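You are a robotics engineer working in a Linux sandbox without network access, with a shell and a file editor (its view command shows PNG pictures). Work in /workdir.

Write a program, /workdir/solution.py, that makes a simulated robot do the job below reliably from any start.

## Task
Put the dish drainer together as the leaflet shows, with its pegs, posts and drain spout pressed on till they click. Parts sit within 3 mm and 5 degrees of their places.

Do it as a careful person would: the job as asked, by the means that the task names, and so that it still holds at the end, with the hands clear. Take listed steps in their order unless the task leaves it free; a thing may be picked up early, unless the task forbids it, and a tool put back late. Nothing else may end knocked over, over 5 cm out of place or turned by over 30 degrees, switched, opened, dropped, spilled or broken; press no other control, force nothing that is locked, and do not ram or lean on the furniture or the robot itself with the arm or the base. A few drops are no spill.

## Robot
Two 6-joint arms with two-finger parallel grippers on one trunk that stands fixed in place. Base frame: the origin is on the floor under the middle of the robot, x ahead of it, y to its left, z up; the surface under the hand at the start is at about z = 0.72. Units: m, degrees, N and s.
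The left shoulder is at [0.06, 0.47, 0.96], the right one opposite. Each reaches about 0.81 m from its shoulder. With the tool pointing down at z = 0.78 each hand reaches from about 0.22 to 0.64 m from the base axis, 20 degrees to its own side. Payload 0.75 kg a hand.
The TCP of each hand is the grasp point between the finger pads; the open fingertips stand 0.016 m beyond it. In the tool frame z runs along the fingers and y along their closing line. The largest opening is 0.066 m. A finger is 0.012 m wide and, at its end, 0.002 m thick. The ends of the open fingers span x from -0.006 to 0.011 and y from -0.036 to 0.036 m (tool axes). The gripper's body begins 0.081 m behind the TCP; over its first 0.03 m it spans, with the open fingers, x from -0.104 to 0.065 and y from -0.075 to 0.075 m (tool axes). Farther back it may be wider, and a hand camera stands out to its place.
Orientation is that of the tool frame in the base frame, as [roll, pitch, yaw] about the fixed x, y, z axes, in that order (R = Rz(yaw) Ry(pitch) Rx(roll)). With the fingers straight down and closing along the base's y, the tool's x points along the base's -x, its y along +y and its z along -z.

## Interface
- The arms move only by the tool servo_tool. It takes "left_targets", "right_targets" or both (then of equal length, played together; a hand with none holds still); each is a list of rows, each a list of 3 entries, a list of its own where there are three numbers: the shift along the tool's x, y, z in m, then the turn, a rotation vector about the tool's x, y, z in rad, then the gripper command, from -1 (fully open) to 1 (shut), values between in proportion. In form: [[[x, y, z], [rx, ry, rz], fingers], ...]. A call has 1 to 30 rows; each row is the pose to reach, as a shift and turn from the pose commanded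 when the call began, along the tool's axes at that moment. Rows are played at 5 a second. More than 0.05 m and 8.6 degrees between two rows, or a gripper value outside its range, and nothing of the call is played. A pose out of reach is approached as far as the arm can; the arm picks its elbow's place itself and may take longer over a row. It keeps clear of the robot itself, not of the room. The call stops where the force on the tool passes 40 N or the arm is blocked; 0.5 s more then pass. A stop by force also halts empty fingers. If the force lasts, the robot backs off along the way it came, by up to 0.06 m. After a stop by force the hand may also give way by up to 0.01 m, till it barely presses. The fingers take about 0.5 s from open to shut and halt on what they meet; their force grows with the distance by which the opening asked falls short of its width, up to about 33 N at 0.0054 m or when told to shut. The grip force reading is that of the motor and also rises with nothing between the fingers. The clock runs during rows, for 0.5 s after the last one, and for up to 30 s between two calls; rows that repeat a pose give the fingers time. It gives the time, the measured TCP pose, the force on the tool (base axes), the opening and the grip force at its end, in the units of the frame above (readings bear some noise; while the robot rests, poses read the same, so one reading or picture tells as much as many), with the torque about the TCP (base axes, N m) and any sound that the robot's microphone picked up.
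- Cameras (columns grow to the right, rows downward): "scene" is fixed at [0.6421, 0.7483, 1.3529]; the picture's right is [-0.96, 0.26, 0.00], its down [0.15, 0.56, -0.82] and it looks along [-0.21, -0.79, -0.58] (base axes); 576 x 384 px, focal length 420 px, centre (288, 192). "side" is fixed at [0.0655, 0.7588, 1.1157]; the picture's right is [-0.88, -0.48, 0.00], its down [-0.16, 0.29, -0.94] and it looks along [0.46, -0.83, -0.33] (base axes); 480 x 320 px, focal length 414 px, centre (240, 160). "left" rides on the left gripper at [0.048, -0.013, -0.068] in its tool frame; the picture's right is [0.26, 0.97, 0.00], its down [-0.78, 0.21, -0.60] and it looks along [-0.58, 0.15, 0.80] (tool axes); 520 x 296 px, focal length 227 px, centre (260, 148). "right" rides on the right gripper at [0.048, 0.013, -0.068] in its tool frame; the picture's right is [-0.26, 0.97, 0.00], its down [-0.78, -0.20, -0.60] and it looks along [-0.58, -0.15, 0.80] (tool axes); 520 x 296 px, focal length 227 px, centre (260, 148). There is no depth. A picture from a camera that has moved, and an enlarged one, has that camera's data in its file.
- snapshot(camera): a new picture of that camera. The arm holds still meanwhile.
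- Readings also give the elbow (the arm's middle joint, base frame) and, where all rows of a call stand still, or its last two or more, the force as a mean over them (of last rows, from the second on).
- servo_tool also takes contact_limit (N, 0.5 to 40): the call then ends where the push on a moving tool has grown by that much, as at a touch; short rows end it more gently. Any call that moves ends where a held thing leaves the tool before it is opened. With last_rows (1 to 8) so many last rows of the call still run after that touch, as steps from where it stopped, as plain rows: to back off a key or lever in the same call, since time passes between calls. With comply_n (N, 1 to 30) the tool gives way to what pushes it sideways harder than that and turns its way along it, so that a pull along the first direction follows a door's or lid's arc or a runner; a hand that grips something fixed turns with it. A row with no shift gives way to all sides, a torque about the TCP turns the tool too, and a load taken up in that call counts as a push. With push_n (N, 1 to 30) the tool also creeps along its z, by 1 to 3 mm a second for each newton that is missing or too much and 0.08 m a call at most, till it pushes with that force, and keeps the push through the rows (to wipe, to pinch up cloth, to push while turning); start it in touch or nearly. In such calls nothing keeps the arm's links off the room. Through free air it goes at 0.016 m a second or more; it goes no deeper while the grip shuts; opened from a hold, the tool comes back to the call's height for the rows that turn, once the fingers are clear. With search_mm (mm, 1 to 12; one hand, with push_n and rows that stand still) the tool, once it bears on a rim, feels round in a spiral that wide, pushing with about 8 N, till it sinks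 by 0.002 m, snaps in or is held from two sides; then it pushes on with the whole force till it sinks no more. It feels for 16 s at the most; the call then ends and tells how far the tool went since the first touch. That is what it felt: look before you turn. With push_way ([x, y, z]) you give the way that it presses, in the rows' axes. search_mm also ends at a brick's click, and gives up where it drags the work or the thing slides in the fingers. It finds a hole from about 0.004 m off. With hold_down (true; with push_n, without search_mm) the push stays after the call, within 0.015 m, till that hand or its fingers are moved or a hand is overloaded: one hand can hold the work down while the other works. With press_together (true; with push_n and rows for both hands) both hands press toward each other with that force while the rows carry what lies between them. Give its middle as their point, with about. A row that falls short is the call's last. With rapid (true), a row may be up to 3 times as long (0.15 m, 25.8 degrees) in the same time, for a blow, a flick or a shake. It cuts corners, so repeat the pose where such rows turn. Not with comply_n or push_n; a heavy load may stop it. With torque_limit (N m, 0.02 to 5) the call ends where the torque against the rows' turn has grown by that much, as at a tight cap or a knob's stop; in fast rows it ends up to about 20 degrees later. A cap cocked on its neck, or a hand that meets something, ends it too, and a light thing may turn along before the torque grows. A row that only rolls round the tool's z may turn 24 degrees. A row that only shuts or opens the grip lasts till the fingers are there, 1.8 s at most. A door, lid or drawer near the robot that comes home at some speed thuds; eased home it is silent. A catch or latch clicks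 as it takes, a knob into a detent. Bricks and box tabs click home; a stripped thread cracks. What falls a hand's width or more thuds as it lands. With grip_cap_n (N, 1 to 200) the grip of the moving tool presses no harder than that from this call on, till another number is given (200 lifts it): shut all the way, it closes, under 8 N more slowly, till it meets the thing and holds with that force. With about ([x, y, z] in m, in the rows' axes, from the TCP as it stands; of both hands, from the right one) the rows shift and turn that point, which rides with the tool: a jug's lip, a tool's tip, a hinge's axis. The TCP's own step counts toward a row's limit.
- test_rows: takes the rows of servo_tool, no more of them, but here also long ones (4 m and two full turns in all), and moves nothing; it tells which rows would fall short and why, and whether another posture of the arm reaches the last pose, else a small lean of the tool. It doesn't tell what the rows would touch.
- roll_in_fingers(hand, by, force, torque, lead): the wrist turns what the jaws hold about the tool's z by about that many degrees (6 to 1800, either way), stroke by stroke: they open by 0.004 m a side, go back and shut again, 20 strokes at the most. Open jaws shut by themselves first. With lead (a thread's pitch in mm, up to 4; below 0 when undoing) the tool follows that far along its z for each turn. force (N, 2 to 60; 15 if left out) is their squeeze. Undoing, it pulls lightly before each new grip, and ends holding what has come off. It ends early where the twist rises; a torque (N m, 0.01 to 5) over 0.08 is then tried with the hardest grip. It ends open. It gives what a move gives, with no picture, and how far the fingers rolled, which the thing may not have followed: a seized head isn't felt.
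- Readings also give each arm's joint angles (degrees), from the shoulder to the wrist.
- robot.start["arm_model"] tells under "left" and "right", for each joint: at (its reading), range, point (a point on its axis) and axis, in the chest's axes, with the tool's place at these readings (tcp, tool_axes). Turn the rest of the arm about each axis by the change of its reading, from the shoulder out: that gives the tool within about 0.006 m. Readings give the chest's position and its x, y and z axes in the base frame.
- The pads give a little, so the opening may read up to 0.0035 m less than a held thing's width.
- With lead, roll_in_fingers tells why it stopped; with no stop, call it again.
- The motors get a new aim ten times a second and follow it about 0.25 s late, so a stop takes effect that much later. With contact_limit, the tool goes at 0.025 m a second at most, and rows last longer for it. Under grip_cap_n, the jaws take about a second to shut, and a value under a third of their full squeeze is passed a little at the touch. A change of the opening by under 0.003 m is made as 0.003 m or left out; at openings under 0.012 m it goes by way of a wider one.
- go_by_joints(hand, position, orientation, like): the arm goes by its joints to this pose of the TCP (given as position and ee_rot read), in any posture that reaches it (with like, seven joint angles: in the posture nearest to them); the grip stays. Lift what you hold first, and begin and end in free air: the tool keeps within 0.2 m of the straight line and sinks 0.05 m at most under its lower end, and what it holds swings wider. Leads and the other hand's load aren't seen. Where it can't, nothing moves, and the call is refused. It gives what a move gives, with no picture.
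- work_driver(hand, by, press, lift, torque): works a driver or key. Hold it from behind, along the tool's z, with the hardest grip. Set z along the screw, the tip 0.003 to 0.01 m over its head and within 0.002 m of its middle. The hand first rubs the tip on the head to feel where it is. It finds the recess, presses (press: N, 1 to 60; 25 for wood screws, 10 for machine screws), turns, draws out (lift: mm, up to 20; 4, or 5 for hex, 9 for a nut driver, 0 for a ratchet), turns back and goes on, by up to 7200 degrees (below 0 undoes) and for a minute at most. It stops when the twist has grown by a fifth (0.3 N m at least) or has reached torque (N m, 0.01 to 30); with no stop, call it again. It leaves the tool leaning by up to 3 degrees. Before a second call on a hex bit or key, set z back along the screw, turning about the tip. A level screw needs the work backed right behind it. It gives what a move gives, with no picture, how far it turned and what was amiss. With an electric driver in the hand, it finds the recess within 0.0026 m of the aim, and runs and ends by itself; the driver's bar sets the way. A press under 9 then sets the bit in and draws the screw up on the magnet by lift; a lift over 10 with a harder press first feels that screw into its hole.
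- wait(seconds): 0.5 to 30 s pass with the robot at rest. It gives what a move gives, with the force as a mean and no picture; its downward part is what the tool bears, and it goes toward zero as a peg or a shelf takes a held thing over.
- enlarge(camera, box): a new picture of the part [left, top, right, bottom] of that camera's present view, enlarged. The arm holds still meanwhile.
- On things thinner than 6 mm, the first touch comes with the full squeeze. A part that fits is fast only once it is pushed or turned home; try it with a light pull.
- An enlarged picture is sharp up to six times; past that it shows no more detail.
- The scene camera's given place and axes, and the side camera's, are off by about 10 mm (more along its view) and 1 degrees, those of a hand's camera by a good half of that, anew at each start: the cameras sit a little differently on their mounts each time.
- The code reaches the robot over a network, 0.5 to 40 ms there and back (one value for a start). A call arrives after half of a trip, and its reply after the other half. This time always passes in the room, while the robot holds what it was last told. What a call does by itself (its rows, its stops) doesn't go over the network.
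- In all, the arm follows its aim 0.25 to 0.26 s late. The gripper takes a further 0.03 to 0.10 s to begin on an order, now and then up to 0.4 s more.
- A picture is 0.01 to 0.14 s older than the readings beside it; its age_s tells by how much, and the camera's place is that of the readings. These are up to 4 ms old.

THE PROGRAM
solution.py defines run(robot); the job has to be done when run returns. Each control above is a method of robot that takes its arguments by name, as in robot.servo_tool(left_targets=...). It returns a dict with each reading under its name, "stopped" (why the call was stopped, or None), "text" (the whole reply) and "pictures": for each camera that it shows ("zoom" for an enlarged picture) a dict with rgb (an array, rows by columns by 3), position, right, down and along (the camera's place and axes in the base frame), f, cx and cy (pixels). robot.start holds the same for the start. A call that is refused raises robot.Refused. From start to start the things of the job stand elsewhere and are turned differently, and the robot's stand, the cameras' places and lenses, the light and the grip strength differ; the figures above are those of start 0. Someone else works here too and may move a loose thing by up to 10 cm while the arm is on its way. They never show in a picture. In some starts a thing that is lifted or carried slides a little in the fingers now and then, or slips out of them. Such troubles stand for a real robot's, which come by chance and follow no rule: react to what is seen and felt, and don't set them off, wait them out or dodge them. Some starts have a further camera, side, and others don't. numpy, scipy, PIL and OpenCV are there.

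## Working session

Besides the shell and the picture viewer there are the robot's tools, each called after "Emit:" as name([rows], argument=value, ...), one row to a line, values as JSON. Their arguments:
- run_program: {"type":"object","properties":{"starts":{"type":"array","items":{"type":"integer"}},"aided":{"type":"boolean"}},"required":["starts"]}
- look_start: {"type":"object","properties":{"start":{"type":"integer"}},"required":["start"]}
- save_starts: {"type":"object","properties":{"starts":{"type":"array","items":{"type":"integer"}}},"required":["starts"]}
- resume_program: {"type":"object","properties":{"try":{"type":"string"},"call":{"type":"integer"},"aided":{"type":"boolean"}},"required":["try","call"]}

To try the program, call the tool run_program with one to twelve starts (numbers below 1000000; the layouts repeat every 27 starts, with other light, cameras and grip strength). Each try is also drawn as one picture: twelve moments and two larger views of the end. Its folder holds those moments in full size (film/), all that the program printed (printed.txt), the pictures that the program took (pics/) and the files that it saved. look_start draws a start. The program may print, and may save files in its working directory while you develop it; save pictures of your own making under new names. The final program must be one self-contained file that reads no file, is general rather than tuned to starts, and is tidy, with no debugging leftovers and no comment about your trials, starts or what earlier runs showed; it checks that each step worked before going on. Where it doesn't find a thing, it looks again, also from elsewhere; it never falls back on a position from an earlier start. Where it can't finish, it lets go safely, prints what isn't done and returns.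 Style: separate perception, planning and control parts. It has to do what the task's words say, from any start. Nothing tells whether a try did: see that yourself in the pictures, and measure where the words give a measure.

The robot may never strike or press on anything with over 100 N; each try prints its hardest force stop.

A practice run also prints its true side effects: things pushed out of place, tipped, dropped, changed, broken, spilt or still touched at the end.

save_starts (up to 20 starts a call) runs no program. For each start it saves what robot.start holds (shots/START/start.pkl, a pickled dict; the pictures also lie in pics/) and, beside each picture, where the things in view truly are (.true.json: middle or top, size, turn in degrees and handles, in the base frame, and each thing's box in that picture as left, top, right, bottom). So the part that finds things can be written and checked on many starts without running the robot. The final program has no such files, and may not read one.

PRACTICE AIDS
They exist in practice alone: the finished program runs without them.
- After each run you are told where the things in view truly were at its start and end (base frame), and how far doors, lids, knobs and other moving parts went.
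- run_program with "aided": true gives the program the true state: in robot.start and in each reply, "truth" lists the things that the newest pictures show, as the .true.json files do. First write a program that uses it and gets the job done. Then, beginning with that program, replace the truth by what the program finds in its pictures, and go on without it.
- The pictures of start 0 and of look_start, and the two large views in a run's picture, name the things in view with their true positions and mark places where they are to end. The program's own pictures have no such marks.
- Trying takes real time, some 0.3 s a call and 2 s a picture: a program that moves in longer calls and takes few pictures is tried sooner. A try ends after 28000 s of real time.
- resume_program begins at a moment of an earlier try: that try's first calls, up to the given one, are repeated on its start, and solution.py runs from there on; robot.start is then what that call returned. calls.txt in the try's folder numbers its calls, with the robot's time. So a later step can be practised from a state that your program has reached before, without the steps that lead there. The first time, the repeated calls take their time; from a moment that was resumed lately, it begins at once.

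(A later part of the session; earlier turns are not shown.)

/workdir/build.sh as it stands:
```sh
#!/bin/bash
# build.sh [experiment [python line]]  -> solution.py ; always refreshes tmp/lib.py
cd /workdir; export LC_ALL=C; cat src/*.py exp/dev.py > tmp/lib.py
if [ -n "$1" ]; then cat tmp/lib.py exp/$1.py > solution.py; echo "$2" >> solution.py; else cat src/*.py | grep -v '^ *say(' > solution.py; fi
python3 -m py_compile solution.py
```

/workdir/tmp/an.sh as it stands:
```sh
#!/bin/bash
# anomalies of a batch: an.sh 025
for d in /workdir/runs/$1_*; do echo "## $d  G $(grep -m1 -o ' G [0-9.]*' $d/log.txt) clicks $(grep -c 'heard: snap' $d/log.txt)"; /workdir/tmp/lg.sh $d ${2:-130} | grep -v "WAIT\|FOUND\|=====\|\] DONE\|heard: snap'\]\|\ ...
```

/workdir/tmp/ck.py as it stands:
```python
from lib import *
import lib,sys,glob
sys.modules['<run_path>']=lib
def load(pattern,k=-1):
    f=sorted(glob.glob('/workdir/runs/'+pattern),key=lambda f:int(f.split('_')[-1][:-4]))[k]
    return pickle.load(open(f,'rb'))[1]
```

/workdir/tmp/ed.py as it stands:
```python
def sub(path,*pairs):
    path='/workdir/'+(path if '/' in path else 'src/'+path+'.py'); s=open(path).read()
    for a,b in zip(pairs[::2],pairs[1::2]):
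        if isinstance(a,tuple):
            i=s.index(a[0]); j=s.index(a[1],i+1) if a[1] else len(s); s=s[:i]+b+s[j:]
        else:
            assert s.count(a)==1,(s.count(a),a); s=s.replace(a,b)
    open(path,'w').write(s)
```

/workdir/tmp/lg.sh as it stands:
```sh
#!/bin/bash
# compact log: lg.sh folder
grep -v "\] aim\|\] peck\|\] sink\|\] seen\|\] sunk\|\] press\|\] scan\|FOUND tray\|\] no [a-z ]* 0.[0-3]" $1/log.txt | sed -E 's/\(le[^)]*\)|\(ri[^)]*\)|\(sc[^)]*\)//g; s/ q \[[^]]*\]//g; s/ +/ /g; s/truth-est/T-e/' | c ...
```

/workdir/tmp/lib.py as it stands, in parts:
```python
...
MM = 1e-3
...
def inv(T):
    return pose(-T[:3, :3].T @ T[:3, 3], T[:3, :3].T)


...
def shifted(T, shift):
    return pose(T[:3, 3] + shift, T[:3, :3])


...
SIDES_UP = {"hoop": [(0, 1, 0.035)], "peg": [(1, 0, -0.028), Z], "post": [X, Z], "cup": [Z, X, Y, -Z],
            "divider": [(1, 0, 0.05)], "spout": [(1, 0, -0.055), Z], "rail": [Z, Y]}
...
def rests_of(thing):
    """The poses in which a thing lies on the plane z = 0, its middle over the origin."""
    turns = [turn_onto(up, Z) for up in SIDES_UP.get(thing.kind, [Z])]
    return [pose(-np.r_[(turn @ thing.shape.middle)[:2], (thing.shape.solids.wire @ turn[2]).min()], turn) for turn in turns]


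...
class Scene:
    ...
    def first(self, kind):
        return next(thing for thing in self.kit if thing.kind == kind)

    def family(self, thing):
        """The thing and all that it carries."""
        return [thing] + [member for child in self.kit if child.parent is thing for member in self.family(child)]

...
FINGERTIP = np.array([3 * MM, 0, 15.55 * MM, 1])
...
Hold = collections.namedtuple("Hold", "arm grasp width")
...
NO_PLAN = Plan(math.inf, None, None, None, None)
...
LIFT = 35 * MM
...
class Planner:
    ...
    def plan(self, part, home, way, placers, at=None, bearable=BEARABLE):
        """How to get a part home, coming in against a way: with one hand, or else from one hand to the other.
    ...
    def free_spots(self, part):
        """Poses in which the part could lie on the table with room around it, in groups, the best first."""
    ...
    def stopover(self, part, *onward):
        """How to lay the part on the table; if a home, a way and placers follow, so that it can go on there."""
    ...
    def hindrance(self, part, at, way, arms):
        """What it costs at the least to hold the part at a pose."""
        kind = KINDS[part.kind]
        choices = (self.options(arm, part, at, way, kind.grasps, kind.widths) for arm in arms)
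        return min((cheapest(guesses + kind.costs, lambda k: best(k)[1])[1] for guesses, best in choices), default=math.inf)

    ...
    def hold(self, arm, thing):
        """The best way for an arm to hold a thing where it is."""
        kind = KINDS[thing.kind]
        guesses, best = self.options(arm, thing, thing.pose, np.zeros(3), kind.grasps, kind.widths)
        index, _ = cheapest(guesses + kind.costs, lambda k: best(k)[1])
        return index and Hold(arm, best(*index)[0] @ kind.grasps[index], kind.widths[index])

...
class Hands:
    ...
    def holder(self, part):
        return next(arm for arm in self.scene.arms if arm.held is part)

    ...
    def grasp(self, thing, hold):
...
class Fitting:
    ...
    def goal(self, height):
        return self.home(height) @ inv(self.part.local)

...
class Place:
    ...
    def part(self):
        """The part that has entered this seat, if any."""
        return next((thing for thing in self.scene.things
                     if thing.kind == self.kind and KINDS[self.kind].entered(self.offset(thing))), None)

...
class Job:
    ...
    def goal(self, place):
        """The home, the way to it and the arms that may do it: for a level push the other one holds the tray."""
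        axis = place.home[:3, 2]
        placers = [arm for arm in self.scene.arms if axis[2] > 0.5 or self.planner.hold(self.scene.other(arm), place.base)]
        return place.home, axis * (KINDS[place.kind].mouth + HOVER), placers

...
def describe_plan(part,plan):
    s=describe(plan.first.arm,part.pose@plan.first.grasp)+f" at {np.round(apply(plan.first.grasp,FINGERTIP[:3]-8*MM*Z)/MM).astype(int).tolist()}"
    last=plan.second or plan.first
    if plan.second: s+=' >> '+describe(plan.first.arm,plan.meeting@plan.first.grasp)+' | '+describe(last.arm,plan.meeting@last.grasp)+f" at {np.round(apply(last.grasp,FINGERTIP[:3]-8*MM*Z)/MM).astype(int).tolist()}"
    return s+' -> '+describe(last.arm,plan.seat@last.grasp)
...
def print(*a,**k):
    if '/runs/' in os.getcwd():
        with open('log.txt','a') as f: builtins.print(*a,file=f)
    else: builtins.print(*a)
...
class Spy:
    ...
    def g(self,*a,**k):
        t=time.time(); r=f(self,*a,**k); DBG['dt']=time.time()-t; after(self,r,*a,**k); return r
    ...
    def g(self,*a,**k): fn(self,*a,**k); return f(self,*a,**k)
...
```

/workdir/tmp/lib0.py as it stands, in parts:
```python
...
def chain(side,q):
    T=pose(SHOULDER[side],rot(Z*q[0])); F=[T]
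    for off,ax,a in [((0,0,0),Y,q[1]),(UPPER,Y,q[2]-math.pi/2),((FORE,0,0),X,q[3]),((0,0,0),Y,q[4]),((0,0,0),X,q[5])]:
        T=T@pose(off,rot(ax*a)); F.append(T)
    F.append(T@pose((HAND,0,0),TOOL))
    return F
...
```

```bash
cd /workdir; for s in 84 85 93 97; do echo "## $s"; tmp/lg.sh runs/030_start$s 88 | grep -v "WAIT\|snap\|follow\|slipped out\|\] no \|=====" | sed -n '/INJECT/,$p' | sed 's/\(DONE [a-z]*\).*/\1/' | uniq -c | sed 's/^ *1 //' | head -26; done
```

```text
## 84
[141s L8] INJECT drop hoop
[161s L10] FOUND hoop 0.72 [490 233 774] yaw -180 up 1.00 6s
[230s L19] DONE hoop
[256s L24] INJECT drop peg
[278s L27] FOUND peg 0.81 [ 485 -265 778] yaw -12 up 1.00 5s
[347s L41] DONE peg
[368s L45] INJECT drop cup
[373s L45] FOUND cup 0.60 0.55 [586 273 759] yaw 163 up 1.00 6s
[373s L45] SLID cup [ -0.37 -15.62 50.03] [ 3.28 -2.2 -3.87] _drop
[396s L46] SLID cup [-0.35 0.18 2.65] [-2.81 1.24 -0.31] hand_over
[454s L57] DONE cup
[478s L62] INJECT drop divider
[495s L64] FOUND divider 0.69 [351 332 774] yaw 0 up 1.00 6s
[560s L73] DONE divider
[584s L79] INJECT drop post
      2 Trying again: the post isn't to be made out in the hand
[646s L82] FOUND post 0.74 0.60 [379 -63 869] yaw -15 up 1.00 8s
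[646s L82] SLID post [-3.24 10.59 53.58] [7.39 1.81 0.67] confirm
[714s L94] NOT YET post [ -86.07 -269.6 72.08] [-4.14 1.07 1.3 ] T-e [ 6.11 -1.52 0.84] 
[736s L97] NOT YET post [ 13.09 -407.11 -26.37] [-0.16 0.06 1.61] T-e [ 6.4 -1.9 0.96] t
[834s L116] DONE post
The drainer is put together.
real 1243.036239862442
## 85
[185s L9] INJECT drop hoop
[214s L12] FOUND hoop 0.72 [479 305 731] yaw 2 up 0.10 7s
      4 Trying again: there is no way to handle the hoop
HOPELESS hoop T-e [-5.1 0.46 -0.39] tilt 85 yaw -90.0
[300s L20] INJECT drop peg
[322s L23] FOUND spout 0.64 [ 363 -312 729] yaw 28 up -0.06 8s
[348s L24] FOUND peg 0.77 [ 297 -398 728] yaw 140 up -0.03 9s
[472s L47] DONE peg
[500s L51] INJECT drop cup
[522s L53] FOUND cup 0.68 0.57 [546 386 757] yaw -122 up 1.00 8s
[647s L66] DONE cup
[675s L71] INJECT drop divider
[698s L75] FOUND divider 0.69 [307 293 724] yaw 98 up 0.05 6s
[736s L78] SLID divider [ 2.04 -0.16 0.68] [0.16 1.21 0.13] lift
[750s L80] NOT YET divider [ 192.58 -414.73 -15.89] [-67.13 -67.56 -70.15] T-e [-8.58 3.
[808s L86] SLID divider [ 0.1 -0.08 -0.49] [-0.13 -4.6 0.64] approach
[851s L94] DONE divider
[879s L99] INJECT drop post
[908s L101] FOUND post 0.76 [ 537 -231 728] yaw -64 up 0.00 7s
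[952s L113] NOT YET post [360.08 72.75 -26.83] [-33.57 -85.33 -33.54] T-e [-8.3 4.01 -0.
[1054s L133] DONE post
The drainer is put together.
real 1399.944763660431
## 93
[170s L9] INJECT drop hoop
[263s L15] FOUND hoop 0.76 [491 314 777] yaw 0 up 1.00 8s
[325s L24] DONE hoop
[528s L36] INJECT drop peg
[558s L39] FOUND peg 0.80 [ 404 -213 730] yaw 179 up -0.03 10s
[627s L54] DONE peg
[652s L58] INJECT drop cup
[672s L60] FOUND cup 0.73 0.67 [342 472 759] yaw -176 up 1.00 8s
[745s L71] DONE cup
[774s L76] INJECT drop divider
[799s L78] FOUND divider 0.76 [258 309 725] yaw 131 up 0.05 7s
[820s L81] SLID divider [-0.68 -0.1 0.26] [ 0.85 -4.64 -0.68] lift
[876s L87] DONE divider
[908s L93] INJECT drop post
[941s L95] FOUND post 0.76 [ 499 -308 737] yaw -125 up 0.00 8s
      4 Trying again: there is no way to handle the post
HOPELESS post T-e [-5.16 0.75 -1.31] tilt 90 yaw -127.0
The drainer is put together.
real 1456.3488743305206
## 97
[176s L9] INJECT drop hoop
      4 Trying again: the hoop isn't to be found
HOPELESS hoop T-e [ 8.23 -35.13 -67.83] tilt 0 yaw -90.0
[653s L40] INJECT drop peg
[669s L42] FOUND peg 0.80 [ 522 -314 782] yaw -17 up 1.00 6s
[734s L55] DONE peg
[756s L59] INJECT drop cup
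[776s L61] FOUND cup 0.72 0.66 [385 178 760] yaw -73 up 1.00 9s
[905s L78] DONE cup
[929s L83] SLID divider [0.16 0.25 1.32] [ 4.19 -0.47 0.54] lift
[930s L83] INJECT drop divider
[935s L83] FOUND divider 0.73 0.40 [397 284 816] yaw 180 up 1.00 5s
[935s L83] SLID divider [-0.11 1.22 28.58] [-2.66 0.3 -0.3 ] _drop
Trying again: the divider has slid in the fingers
      4 Trying again: there is no way to handle the divider
HOPELESS divider T-e [-4.52 -0.3 -3.19] tilt 1 yaw -90.0
      5 Trying again: there is no way to handle the divider
HOPELESS post T-e [-2.88 0.66 -3.09] tilt 0 yaw -90.0
The drainer is put together.
real 1497.1176810264587
```

```bash
cd /workdir/tmp; cat > r3.py <<'EOF'
from ck import *
job=load('030_start97/ck_*divider*',-1); sc=job.scene; P=job.planner; part=sc.first('divider'); place=[p for p in job.places if p.kind=='divider'][0]; goal=job.goal(place)
arm=job.hands.holder(part); g=inv(part.local); print(arm.width/MM,(g@FINGERTIP)/MM,g[:3,1],g[:3,2])
for poses in list(P.free_spots(part))[:2]: print(len(poses),np.array([P.plan(part,T,Z*LIFT,sc.arms).cost for T in poses]))
for name,kind in (('030_start85','hoop'),('030_start93','post')):
    job=load(name+f'/ck_*{kind}*',-1); sc=job.scene; P=job.planner; part=[t for t in sc.things if t.kind==kind and t.parent is sc.table][0]; place=[p for p in job.places if p.kind==kind][0]
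    sc.missing+=[t for t in sc.things if t.kind in (kind,'peg') and t is not part]
    print(kind,P.plan(part,*job.goal(place)).cost,P.hindrance(part,part.pose,Z*LIFT,sc.arms))
EOF
python3 r3.py
```

```text
10.6 [   0.09   -6.72   68.91 1000.  ] [ 1. -0. -0.] [-0.    0.78 -0.63]
12 [inf inf inf inf inf inf inf inf inf inf inf inf]
1 [inf]
hoop inf 5.449598848822867
post 11.661930890164221 1.1067621253229056
```

```bash
cd /workdir/tmp; cat > e.py <<'EOF'
from ed import sub
sub('fa_find','def rests_of(thing):','def rests_of(thing, ups=None):','for up in SIDES_UP.get(thing.kind, [Z])]','for up in ups or SIDES_UP.get(thing.kind, [Z])]')
sub('k_plan','def free_spots(self, part):','def free_spots(self, part, rests):','for rest in rests_of(part)[:2]:','for rest in rests:',
('        """How to lay the part on the table;','            plans = [self.plan(part, T'),'''        """How to lay the part on the table; if a home, a way and placers follow, so that it can go on there.
        As a last resort it is set down as it hangs from the hand, and may tip over."""
        holds = [Hold(arm, inv(part.local), arm.width) for arm in self.scene.arms if arm.held is part]
        if not (hold := holds[0] if holds else self.any_hold(part)):
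            return NO_PLAN
        hanging = [shifted(rests_of(part, [-hold.grasp[:3, 2]])[0], Z * height) for height in (0, 10 * MM)]
        for poses in itertools.chain(self.free_spots(part, rests_of(part)[:2]), self.free_spots(part, hanging)):
''','hold = next(filter(None, (self.hold(arm, tray) for arm in scene.arms if not arm.held)), None)\n        family, choices = scene.family(tray), [(math.inf, None)]','hold, family, choices = self.any_hold(tray), scene.family(tray), [(math.inf, None)]',
'    def meeting(self, first','''    def any_hold(self, thing):
        return next(filter(None, (self.hold(arm, thing) for arm in self.scene.arms if not arm.held)), None)

    def meeting(self, first''')
EOF
python3 e.py; cd ..; ./build.sh main "MAXT=10"; cd tmp; cat > r3.py <<'EOF'
from ck import *
job=load('030_start97/ck_*divider*',-1); sc=job.scene; P=job.planner; part=sc.first('divider')
so=P.stopover(part); print(so.cost,describe_plan(part,so))
for name,kind in (('030_start85','hoop'),):
    job=load(name+f'/ck_*{kind}*',-1); sc=job.scene; P=job.planner; part=[t for t in sc.things if t.kind==kind and t.parent is sc.table][0]; place=[p for p in job.places if p.kind==kind][0]
    sc.missing+=[t for t in sc.things if t.kind in (kind,'peg') and t is not part]
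    so=P.stopover(part,*job.goal(place)); print(so.cost,describe_plan(part,so))
EOF
python3 r3.py
```

```text
0.0 l tilt 52 roll -0 q [-2, 22, 124, -67, 59, -41] at [0, -13, 74] -> l tilt 0 roll -0 q [-45, 22, 113, 0, 46, 45]
5.451206111497216 l tilt 6 roll -6 q [-24, 40, 93, -5, 44, -25] at [0, 5, 88] -> l tilt 2 roll -2 q [-20, 35, 106, -1, 38, -21]
```

Emit:
run_program(starts=[119,128,129,130,132], aided=true)

```text
start 119: the program ran to its end; ended at 1478 s after 1727 calls; force stops 0; side effects: none; picture: runs/031_start119/film.png
truly, at the start (base frame, m): plate hoop middle [0.44, 0.43, 0.775], turned -90.0 degrees; plate hoop middle [0.44, 0.398, 0.775], turned -90.0 degrees; plate hoop middle [0.44, 0.366, 0.775], turned -90.0 degrees; plate hoop middle [0.44, 0.334, 0.775], turned -90.0 degrees; cutlery cup middle [0.232, 0.369, 0.757], turned 17.0 degrees; orange divider middle [0.3, 0.43, 0.774], turned -90.0 degrees; side rail middle [0.247, 0.029, 0.726], turned -89.0 degrees; side rail middle [0.534, -0.204, 0.726], turned 92.0 degrees; yellow tumbler peg middle [0.434, -0.168, 0.778], turned -90.0 degrees; yellow tumbler peg middle [0.434, -0.22, 0.778], turned -90.0 degrees; yellow tumbler peg middle [0.434, -0.272, 0.778], turned -90.0 degrees; white corner post middle [0.486, -0.142, 0.772], turned -90.0 degrees; white corner post middle [0.486, -0.194, 0.772], turned -90.0 degrees; white corner post middle [0.486, -0.246, 0.772], turned -90.0 degrees; white corner post middle [0.486, -0.298, 0.772], turned -90.0 degrees; grey drain spout middle [0.271, -0.173, 0.73], turned -53.0 degrees
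truly, at the end (base frame, m): plate hoop middle [0.39, 0.15, 0.783], turned -90.0 degrees; plate hoop middle [0.391, 0.182, 0.783], turned -90.0 degrees; plate hoop middle [0.391, 0.214, 0.783], turned -90.0 degrees; plate hoop middle [0.39, 0.118, 0.783], turned 90.0 degrees; cutlery cup middle [0.425, -0.006, 0.773], turned 90.0 degrees; orange divider middle [0.425, -0.006, 0.786], turned 90.0 degrees; side rail middle [0.3, 0.103, 0.831], turned -90.0 degrees; side rail middle [0.481, 0.103, 0.831], turned 90.0 degrees; yellow tumbler peg middle [0.43, 0.07, 0.791], turned 29.0 degrees; yellow tumbler peg middle [0.351, 0.07, 0.791], turned -105.0 degrees; yellow tumbler peg middle [0.351, -0.004, 0.792], turned 60.0 degrees; white corner post middle [0.481, 0.249, 0.798], turned 14.0 degrees; white corner post middle [0.301, 0.249, 0.798], turned 21.0 degrees; white corner post middle [0.48, -0.041, 0.798], turned -166.0 degrees; white corner post middle [0.3, -0.041, 0.798], turned 30.0 degrees; grey drain spout middle [0.345, -0.085, 0.743], turned -179.0 degrees

start 128: the program ran to its end; ended at 1403 s after 1669 calls; force stops 0; side effects: none; picture: runs/031_start128/film.png
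truly, at the start (base frame, m): plate hoop middle [0.49, 0.33, 0.775], turned -90.0 degrees; plate hoop middle [0.49, 0.298, 0.775], turned -90.0 degrees; plate hoop middle [0.49, 0.266, 0.775], turned -90.0 degrees; plate hoop middle [0.49, 0.234, 0.775], turned -90.0 degrees; cutlery cup middle [0.382, 0.243, 0.757], turned -68.0 degrees; orange divider middle [0.35, 0.33, 0.774], turned -90.0 degrees; side rail middle [0.294, 0.014, 0.726], turned 85.0 degrees; side rail middle [0.577, -0.066, 0.726], turned -92.0 degrees; yellow tumbler peg middle [0.484, -0.268, 0.778], turned -90.0 degrees; yellow tumbler peg middle [0.484, -0.32, 0.778], turned -90.0 degrees; yellow tumbler peg middle [0.484, -0.372, 0.778], turned -90.0 degrees; white corner post middle [0.536, -0.242, 0.772], turned -90.0 degrees; white corner post middle [0.536, -0.294, 0.772], turned -90.0 degrees; white corner post middle [0.536, -0.346, 0.772], turned -90.0 degrees; white corner post middle [0.536, -0.398, 0.772], turned -90.0 degrees; grey drain spout middle [0.704, -0.34, 0.73], turned -44.0 degrees
truly, at the end (base frame, m): plate hoop middle [0.44, 0.11, 0.783], turned 90.0 degrees; plate hoop middle [0.441, 0.08, 0.783], turned -90.0 degrees; plate hoop middle [0.441, 0.048, 0.783], turned 90.0 degrees; plate hoop middle [0.44, 0.016, 0.783], turned 90.0 degrees; cutlery cup middle [0.474, -0.108, 0.773], turned -90.0 degrees; orange divider middle [0.474, -0.108, 0.786], turned -90.0 degrees; side rail middle [0.531, 0.001, 0.831], turned 90.0 degrees; side rail middle [0.35, 0.002, 0.831], turned -90.0 degrees; yellow tumbler peg middle [0.481, -0.032, 0.791], turned -59.0 degrees; yellow tumbler peg middle [0.401, -0.032, 0.791], turned -150.0 degrees; yellow tumbler peg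 middle [0.4, -0.106, 0.791], turned -90.0 degrees; white corner post middle [0.531, 0.147, 0.798], turned -76.0 degrees; white corner post middle [0.351, 0.147, 0.798], turned -92.0 degrees; white corner post middle [0.53, -0.143, 0.798], turned -103.0 degrees; white corner post middle [0.35, -0.143, 0.798], turned -120.0 degrees; grey drain spout middle [0.395, -0.187, 0.743], turned -180.0 degrees

start 129: the program ran to its end; ended at 1463 s after 1701 calls; force stops 0; side effects: none; picture: runs/031_start129/film.png
truly, at the start (base frame, m): plate hoop middle [0.54, 0.38, 0.775], turned -90.0 degrees; plate hoop middle [0.54, 0.348, 0.775], turned -90.0 degrees; plate hoop middle [0.54, 0.316, 0.775], turned -90.0 degrees; plate hoop middle [0.54, 0.284, 0.775], turned -90.0 degrees; cutlery cup middle [0.414, 0.259, 0.757], turned -82.0 degrees; orange divider middle [0.4, 0.38, 0.774], turned -90.0 degrees; side rail middle [0.339, -0.045, 0.726], turned 89.0 degrees; side rail middle [0.631, 0.086, 0.726], turned -89.0 degrees; yellow tumbler peg middle [0.534, -0.218, 0.778], turned -90.0 degrees; yellow tumbler peg middle [0.534, -0.27, 0.778], turned -90.0 degrees; yellow tumbler peg middle [0.534, -0.322, 0.778], turned -90.0 degrees; white corner post middle [0.586, -0.192, 0.772], turned -90.0 degrees; white corner post middle [0.586, -0.244, 0.772], turned -90.0 degrees; white corner post middle [0.586, -0.296, 0.772], turned -90.0 degrees; white corner post middle [0.586, -0.348, 0.772], turned -90.0 degrees; grey drain spout middle [0.446, -0.161, 0.73], turned 19.0 degrees
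truly, at the end (base frame, m): plate hoop middle [0.49, 0.166, 0.783], turned -91.0 degrees; plate hoop middle [0.489, 0.134, 0.783], turned -91.0 degrees; plate hoop middle [0.489, 0.102, 0.783], turned 89.0 degrees; plate hoop middle [0.488, 0.07, 0.783], turned 89.0 degrees; cutlery cup middle [0.521, -0.054, 0.773], turned -91.0 degrees; orange divider middle [0.521, -0.054, 0.786], turned -91.0 degrees; side rail middle [0.578, 0.056, 0.831], turned 89.0 degrees; side rail middle [0.399, 0.057, 0.831], turned -91.0 degrees; yellow tumbler peg middle [0.528, 0.022, 0.791], turned -17.0 degrees; yellow tumbler peg middle [0.448, 0.023, 0.791], turned -76.0 degrees; yellow tumbler peg middle [0.447, -0.051, 0.791], turned 74.0 degrees; white corner post middle [0.581, 0.2, 0.798], turned -1.0 degrees; white corner post middle [0.401, 0.203, 0.798], turned 29.0 degrees; white corner post middle [0.576, -0.09, 0.798], turned 165.0 degrees; white corner post middle [0.396, -0.087, 0.798], turned -166.0 degrees; grey drain spout middle [0.441, -0.132, 0.743], turned -1.0 degrees

start 130: the program ran to its end; ended at 2246 s after 2606 calls; force stops 2, the hardest at 40 N; side effects: none; picture: runs/031_start130/film.png
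truly, at the start (base frame, m): plate hoop middle [0.49, 0.33, 0.775], turned -90.0 degrees; plate hoop middle [0.49, 0.298, 0.775], turned -90.0 degrees; plate hoop middle [0.49, 0.266, 0.775], turned -90.0 degrees; plate hoop middle [0.49, 0.234, 0.775], turned -90.0 degrees; cutlery cup middle [0.32, 0.221, 0.757], turned -53.0 degrees; orange divider middle [0.35, 0.33, 0.774], turned -90.0 degrees; side rail middle [0.283, 0.006, 0.726], turned -88.0 degrees; side rail middle [0.603, 0.058, 0.726], turned -81.0 degrees; yellow tumbler peg middle [0.484, -0.268, 0.778], turned -90.0 degrees; yellow tumbler peg middle [0.484, -0.32, 0.778], turned -90.0 degrees; yellow tumbler peg middle [0.484, -0.372, 0.778], turned -90.0 degrees; white corner post middle [0.536, -0.242, 0.772], turned -90.0 degrees; white corner post middle [0.536, -0.294, 0.772], turned -90.0 degrees; white corner post middle [0.536, -0.346, 0.772], turned -90.0 degrees; white corner post middle [0.536, -0.398, 0.772], turned -90.0 degrees; grey drain spout middle [0.591, -0.2, 0.73], turned -106.0 degrees
truly, at the end (base frame, m): plate hoop middle [0.458, 0.154, 0.783], turned -95.0 degrees; plate hoop middle [0.455, 0.121, 0.783], turned -95.0 degrees; plate hoop middle [0.453, 0.091, 0.783], turned 85.0 degrees; plate hoop middle [0.45, 0.059, 0.783], turned 85.0 degrees; cutlery cup middle [0.472, -0.07, 0.773], turned -95.0 degrees; orange divider middle [0.473, -0.069, 0.786], turned -95.0 degrees; side rail middle [0.537, 0.035, 0.831], turned -95.0 degrees; side rail middle [0.359, 0.052, 0.831], turned -95.0 degrees; yellow tumbler peg middle [0.485, 0.006, 0.791], turned -108.0 degrees; yellow tumbler peg middle [0.406, 0.013, 0.791], turned -35.0 degrees; yellow tumbler peg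 middle [0.399, -0.061, 0.791], turned -80.0 degrees; white corner post middle [0.372, 0.196, 0.798], turned 54.0 degrees; white corner post middle [0.552, 0.179, 0.798], turned -110.0 degrees; white corner post middle [0.525, -0.11, 0.798], turned 146.0 degrees; white corner post middle [0.346, -0.093, 0.798], turned -65.0 degrees; grey drain spout middle [0.386, -0.141, 0.743], turned -5.0 degrees

start 132: the program ran to its end; ended at 2532 s after 2769 calls; force stops 1, the hardest at 40 N; side effects: none; picture: runs/031_start132/film.png
truly, at the start (base frame, m): plate hoop middle [0.49, 0.33, 0.775], turned -90.0 degrees; plate hoop middle [0.49, 0.298, 0.775], turned -90.0 degrees; plate hoop middle [0.49, 0.266, 0.775], turned -90.0 degrees; plate hoop middle [0.49, 0.234, 0.775], turned -90.0 degrees; cutlery cup middle [0.617, 0.342, 0.757], turned -48.0 degrees; orange divider middle [0.35, 0.33, 0.774], turned -90.0 degrees; side rail middle [0.28, 0.067, 0.726], turned -87.0 degrees; side rail middle [0.589, -0.018, 0.726], turned -84.0 degrees; yellow tumbler peg middle [0.484, -0.268, 0.778], turned -90.0 degrees; yellow tumbler peg middle [0.484, -0.32, 0.778], turned -90.0 degrees; yellow tumbler peg middle [0.484, -0.372, 0.778], turned -90.0 degrees; white corner post middle [0.536, -0.242, 0.772], turned -90.0 degrees; white corner post middle [0.536, -0.294, 0.772], turned -90.0 degrees; white corner post middle [0.536, -0.346, 0.772], turned -90.0 degrees; white corner post middle [0.536, -0.398, 0.772], turned -90.0 degrees; grey drain spout middle [0.584, -0.35, 0.73], turned -180.0 degrees
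truly, at the end (base frame, m): plate hoop middle [0.503, 0.249, 0.798], turned 79.0 degrees; plate hoop middle [0.497, 0.218, 0.796], turned 79.0 degrees; plate hoop middle [0.491, 0.186, 0.795], turned 79.0 degrees; plate hoop middle [0.485, 0.155, 0.793], turned 79.0 degrees; cutlery cup middle [0.496, 0.03, 0.776], turned -101.0 degrees; orange divider middle [0.496, 0.029, 0.789], turned -101.0 degrees; side rail middle [0.28, 0.067, 0.726], turned -87.0 degrees; side rail middle [0.598, -0.017, 0.726], turned -88.0 degrees; yellow tumbler peg middle [0.516, 0.103, 0.798], turned 154.0 degrees; yellow tumbler peg middle [0.437, 0.118, 0.799], turned -56.0 degrees; yellow tumbler peg middle [0.423, 0.045, 0.795], turned -131.0 degrees; white corner post middle [0.598, 0.269, 0.815], turned -83.0 degrees; white corner post middle [0.536, -0.294, 0.772], turned -90.0 degrees; white corner post middle [0.536, -0.346, 0.772], turned -90.0 degrees; white corner post middle [0.536, -0.398, 0.772], turned -90.0 degrees; grey drain spout middle [0.403, -0.031, 0.743], turned 176.0 degrees
```

```bash
cd /workdir; tmp/an.sh 031 130 26 | grep -v "^real\|follow hoop" | cut -c1-130
```

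```text
## /workdir/runs/031_start119  G  G 32.8 clicks 8
[216s L20] SLID hoop [-0.04 1.01 6.18] [ 1.58 -0.5 -0.07] approach
[239s L24] NOT YET hoop [-0.18 -0.65 -0.2 ] [-3.5 -0.01 0.01] T-e [ 0.71 -0.74 -0.29] tilt 3 yaw -90.0
[454s L69] follow peg [0.48, 0.7] True
[639s L107] follow cup [0.33, 0.59] True
[639s L107] SLID cup [-0.19 0.28 5.29] [-1.54 0.15 0.32] approach
[1161s L219] follow peg [0.17, 0.77] True
[1393s L265] SLID rail [-1.32 1.61 -2.69] [-11.69 0.18 0.33] lift
The drainer is put together.
## /workdir/runs/031_start128  G  G 27.7 clicks 8
The drainer is put together.
## /workdir/runs/031_start129  G  G 28.7 clicks 8
[246s L22] SLID hoop [-2.9 -0.01 -0.11] [ 0.07 -0.1 0.05] approach
[904s L149] follow tray [0.3, 0.68] True
The drainer is put together.
## /workdir/runs/031_start130  G  G 33.4 clicks 8
[260s L31] NOT YET hoop [ 0.06 -0.87 -0.09] [-4.96 -0.19 0.02] T-e [-2.08 0.65 0.63] tilt 5 yaw 90.0
[1060s L197] follow spout [0.33, 0.36] False
[1076s L198] no spout 0.41 7s
 TEXT ['stops so far: 1, the hardest at 40 N', 'stopped in row 1 : the force on the tool passed its limit at 40 N (the readings ar
Letting go of the spout in its seat: stopped in row 1 : the force on the tool passed its limit at 40 N (the readings are from afte
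 TEXT ['stops so far: 1, the hardest at 40 N']
[1146s L209] follow spout [0.08, 0.02] False
Trying again: the spout isn't where it was
[1149s L210] follow tray [0.11, 0.13] False
[1149s L211] follow rail [0.39, 0.73] True
Trying again: the fingers missed the hoop
Trying again: the fingers missed the hoop
 TEXT ['stops so far: 2, the hardest at 40 N', 'stopped in row 1 : the force on the tool passed its limit at 40 N (the readings ar
Trying again: stopped in row 1 : the force on the tool passed its limit at 40 N (the readings are from after the stop); the comman
 TEXT ['stops so far: 2, the hardest at 40 N']
[1323s L244] NOT YET hoop [-0.02 -0.27 0.17] [-4.39 -0.06 -0.1 ] T-e [-4.2 -0.24 -0.94] tilt 5 yaw -97.0
[1362s L257] NOT YET hoop [-0.12 -0.49 0.04] [-4.46 -0.02 -0.15] T-e [-5.04 0.19 -0.83] tilt 5 yaw -97.0
[1383s L264] NOT YET hoop [ 0.06 -0.66 0.06] [-4.68 -0.09 -0.14] T-e [-5.23 0.3 -0.86] tilt 5 yaw -97.0
 TEXT ['heard: snap', 'stops so far: 2, the hardest at 40 N']
 TEXT ['stops so far: 2, the hardest at 40 N']
 TEXT ['heard: snap', 'stops so far: 2, the hardest at 40 N']
 TEXT ['stops so far: 2, the hardest at 40 N']
[1638s L318] follow divider [0.49, 0.57] True
 TEXT ['heard: snap', 'stops so far: 2, the hardest at 40 N']
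## /workdir/runs/031_start132  G  G 32.8 clicks 4
[286s L26] SLID hoop [ 0.23 -0.11 -4.01] [-0.19 -0.01 -0.16] approach
[371s L42] NOT YET hoop [-0.03 -0.92 0.01] [-5.19 0.01 0.09] T-e [-1.5 3.79 -1.33] tilt 5 yaw 90.0
[400s L48] NOT YET hoop [-0.04 -0.59 0.12] [-4.88 0.1 0.13] T-e [-1.53 4.21 -1.49] tilt 5 yaw 90.0
[445s L55] NOT YET hoop [0. 0.67 0.02] [ 4.68 -0.13 0.12] T-e [-1.7 3.85 -1.42] tilt 5 yaw 90.0
[471s L61] NOT YET hoop [-0.07 0.03 -0.05] [ 2.97 -0.03 0.19] T-e [-1.68 3.82 -1.58] tilt 3 yaw 90.0
 TEXT ['stopped in row 1 : the held thing left the tool; the commanded pose is now the measured one']
Trying again: stopped in row 1 : the held thing left the tool; the commanded pose is now the measured one
[816s L141] follow cup [0.01, 0.0] False
Trying again: the cup isn't where it was
[1268s L222] NOT YET post [-0.04 -0.01 0.14] [ 0.08 -0. -0.12] T-e [-4.12 5.11 -1.94] tilt 0 yaw -72.0
[1268s L225] follow spout [0.07, 0.05] False
[1394s L250] NOT YET hoop [-0.07 -1.01 -0.01] [-5.23 -0.01 0.05] T-e [-3.17 6.75 -1.97] tilt 5 yaw 89.0
[1421s L256] NOT YET hoop [-0.07 -1.07 0.05] [-5.28 0.03 0.08] T-e [-3.12 6.67 -1.94] tilt 5 yaw 89.0
[1480s L269] NOT YET hoop [ 0.05 0.29 -0.09] [ 3.33 0.09 -0.17] T-e [-2.15 6.86 -1.92] tilt 3 yaw 89.0
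[1508s L277] NOT YET hoop [-0.23 1.33 0.02] [ 5.29 0.13 -0.07] T-e [-2.49 7.24 -1.92] tilt 5 yaw 89.0
[1508s L279] follow divider [0.45, 0.5] True
[1537s L284] NOT YET hoop [ 0.17 0.44 -0.07] [ 3.61 0.12 -0.14] T-e [-2.17 6.4 -1.88] tilt 4 yaw 89.0
[1631s L317] follow spout [0.34, 0.32] False
 TEXT ['stops so far: 1', 'stopped in row 1 : the arm was blocked; the commanded pose is now the measured one']
```

```bash
cd /workdir; ls; wc -l src/*.py
```

```text
__pycache__
build.sh
exp
pics
runs
shots
solution.py
src
start0
tmp
   106 src/a_geom.py
    48 src/b_arm.py
   146 src/c_shape.py
   218 src/d_models.py
   128 src/e_belief.py
   174 src/f_vision.py
   128 src/fa_find.py
   246 src/g_scene.py
    77 src/j_parts.py
   339 src/k_plan.py
   112 src/m_control.py
   319 src/n_skill.py
   279 src/p_task.py
  2320 total
```

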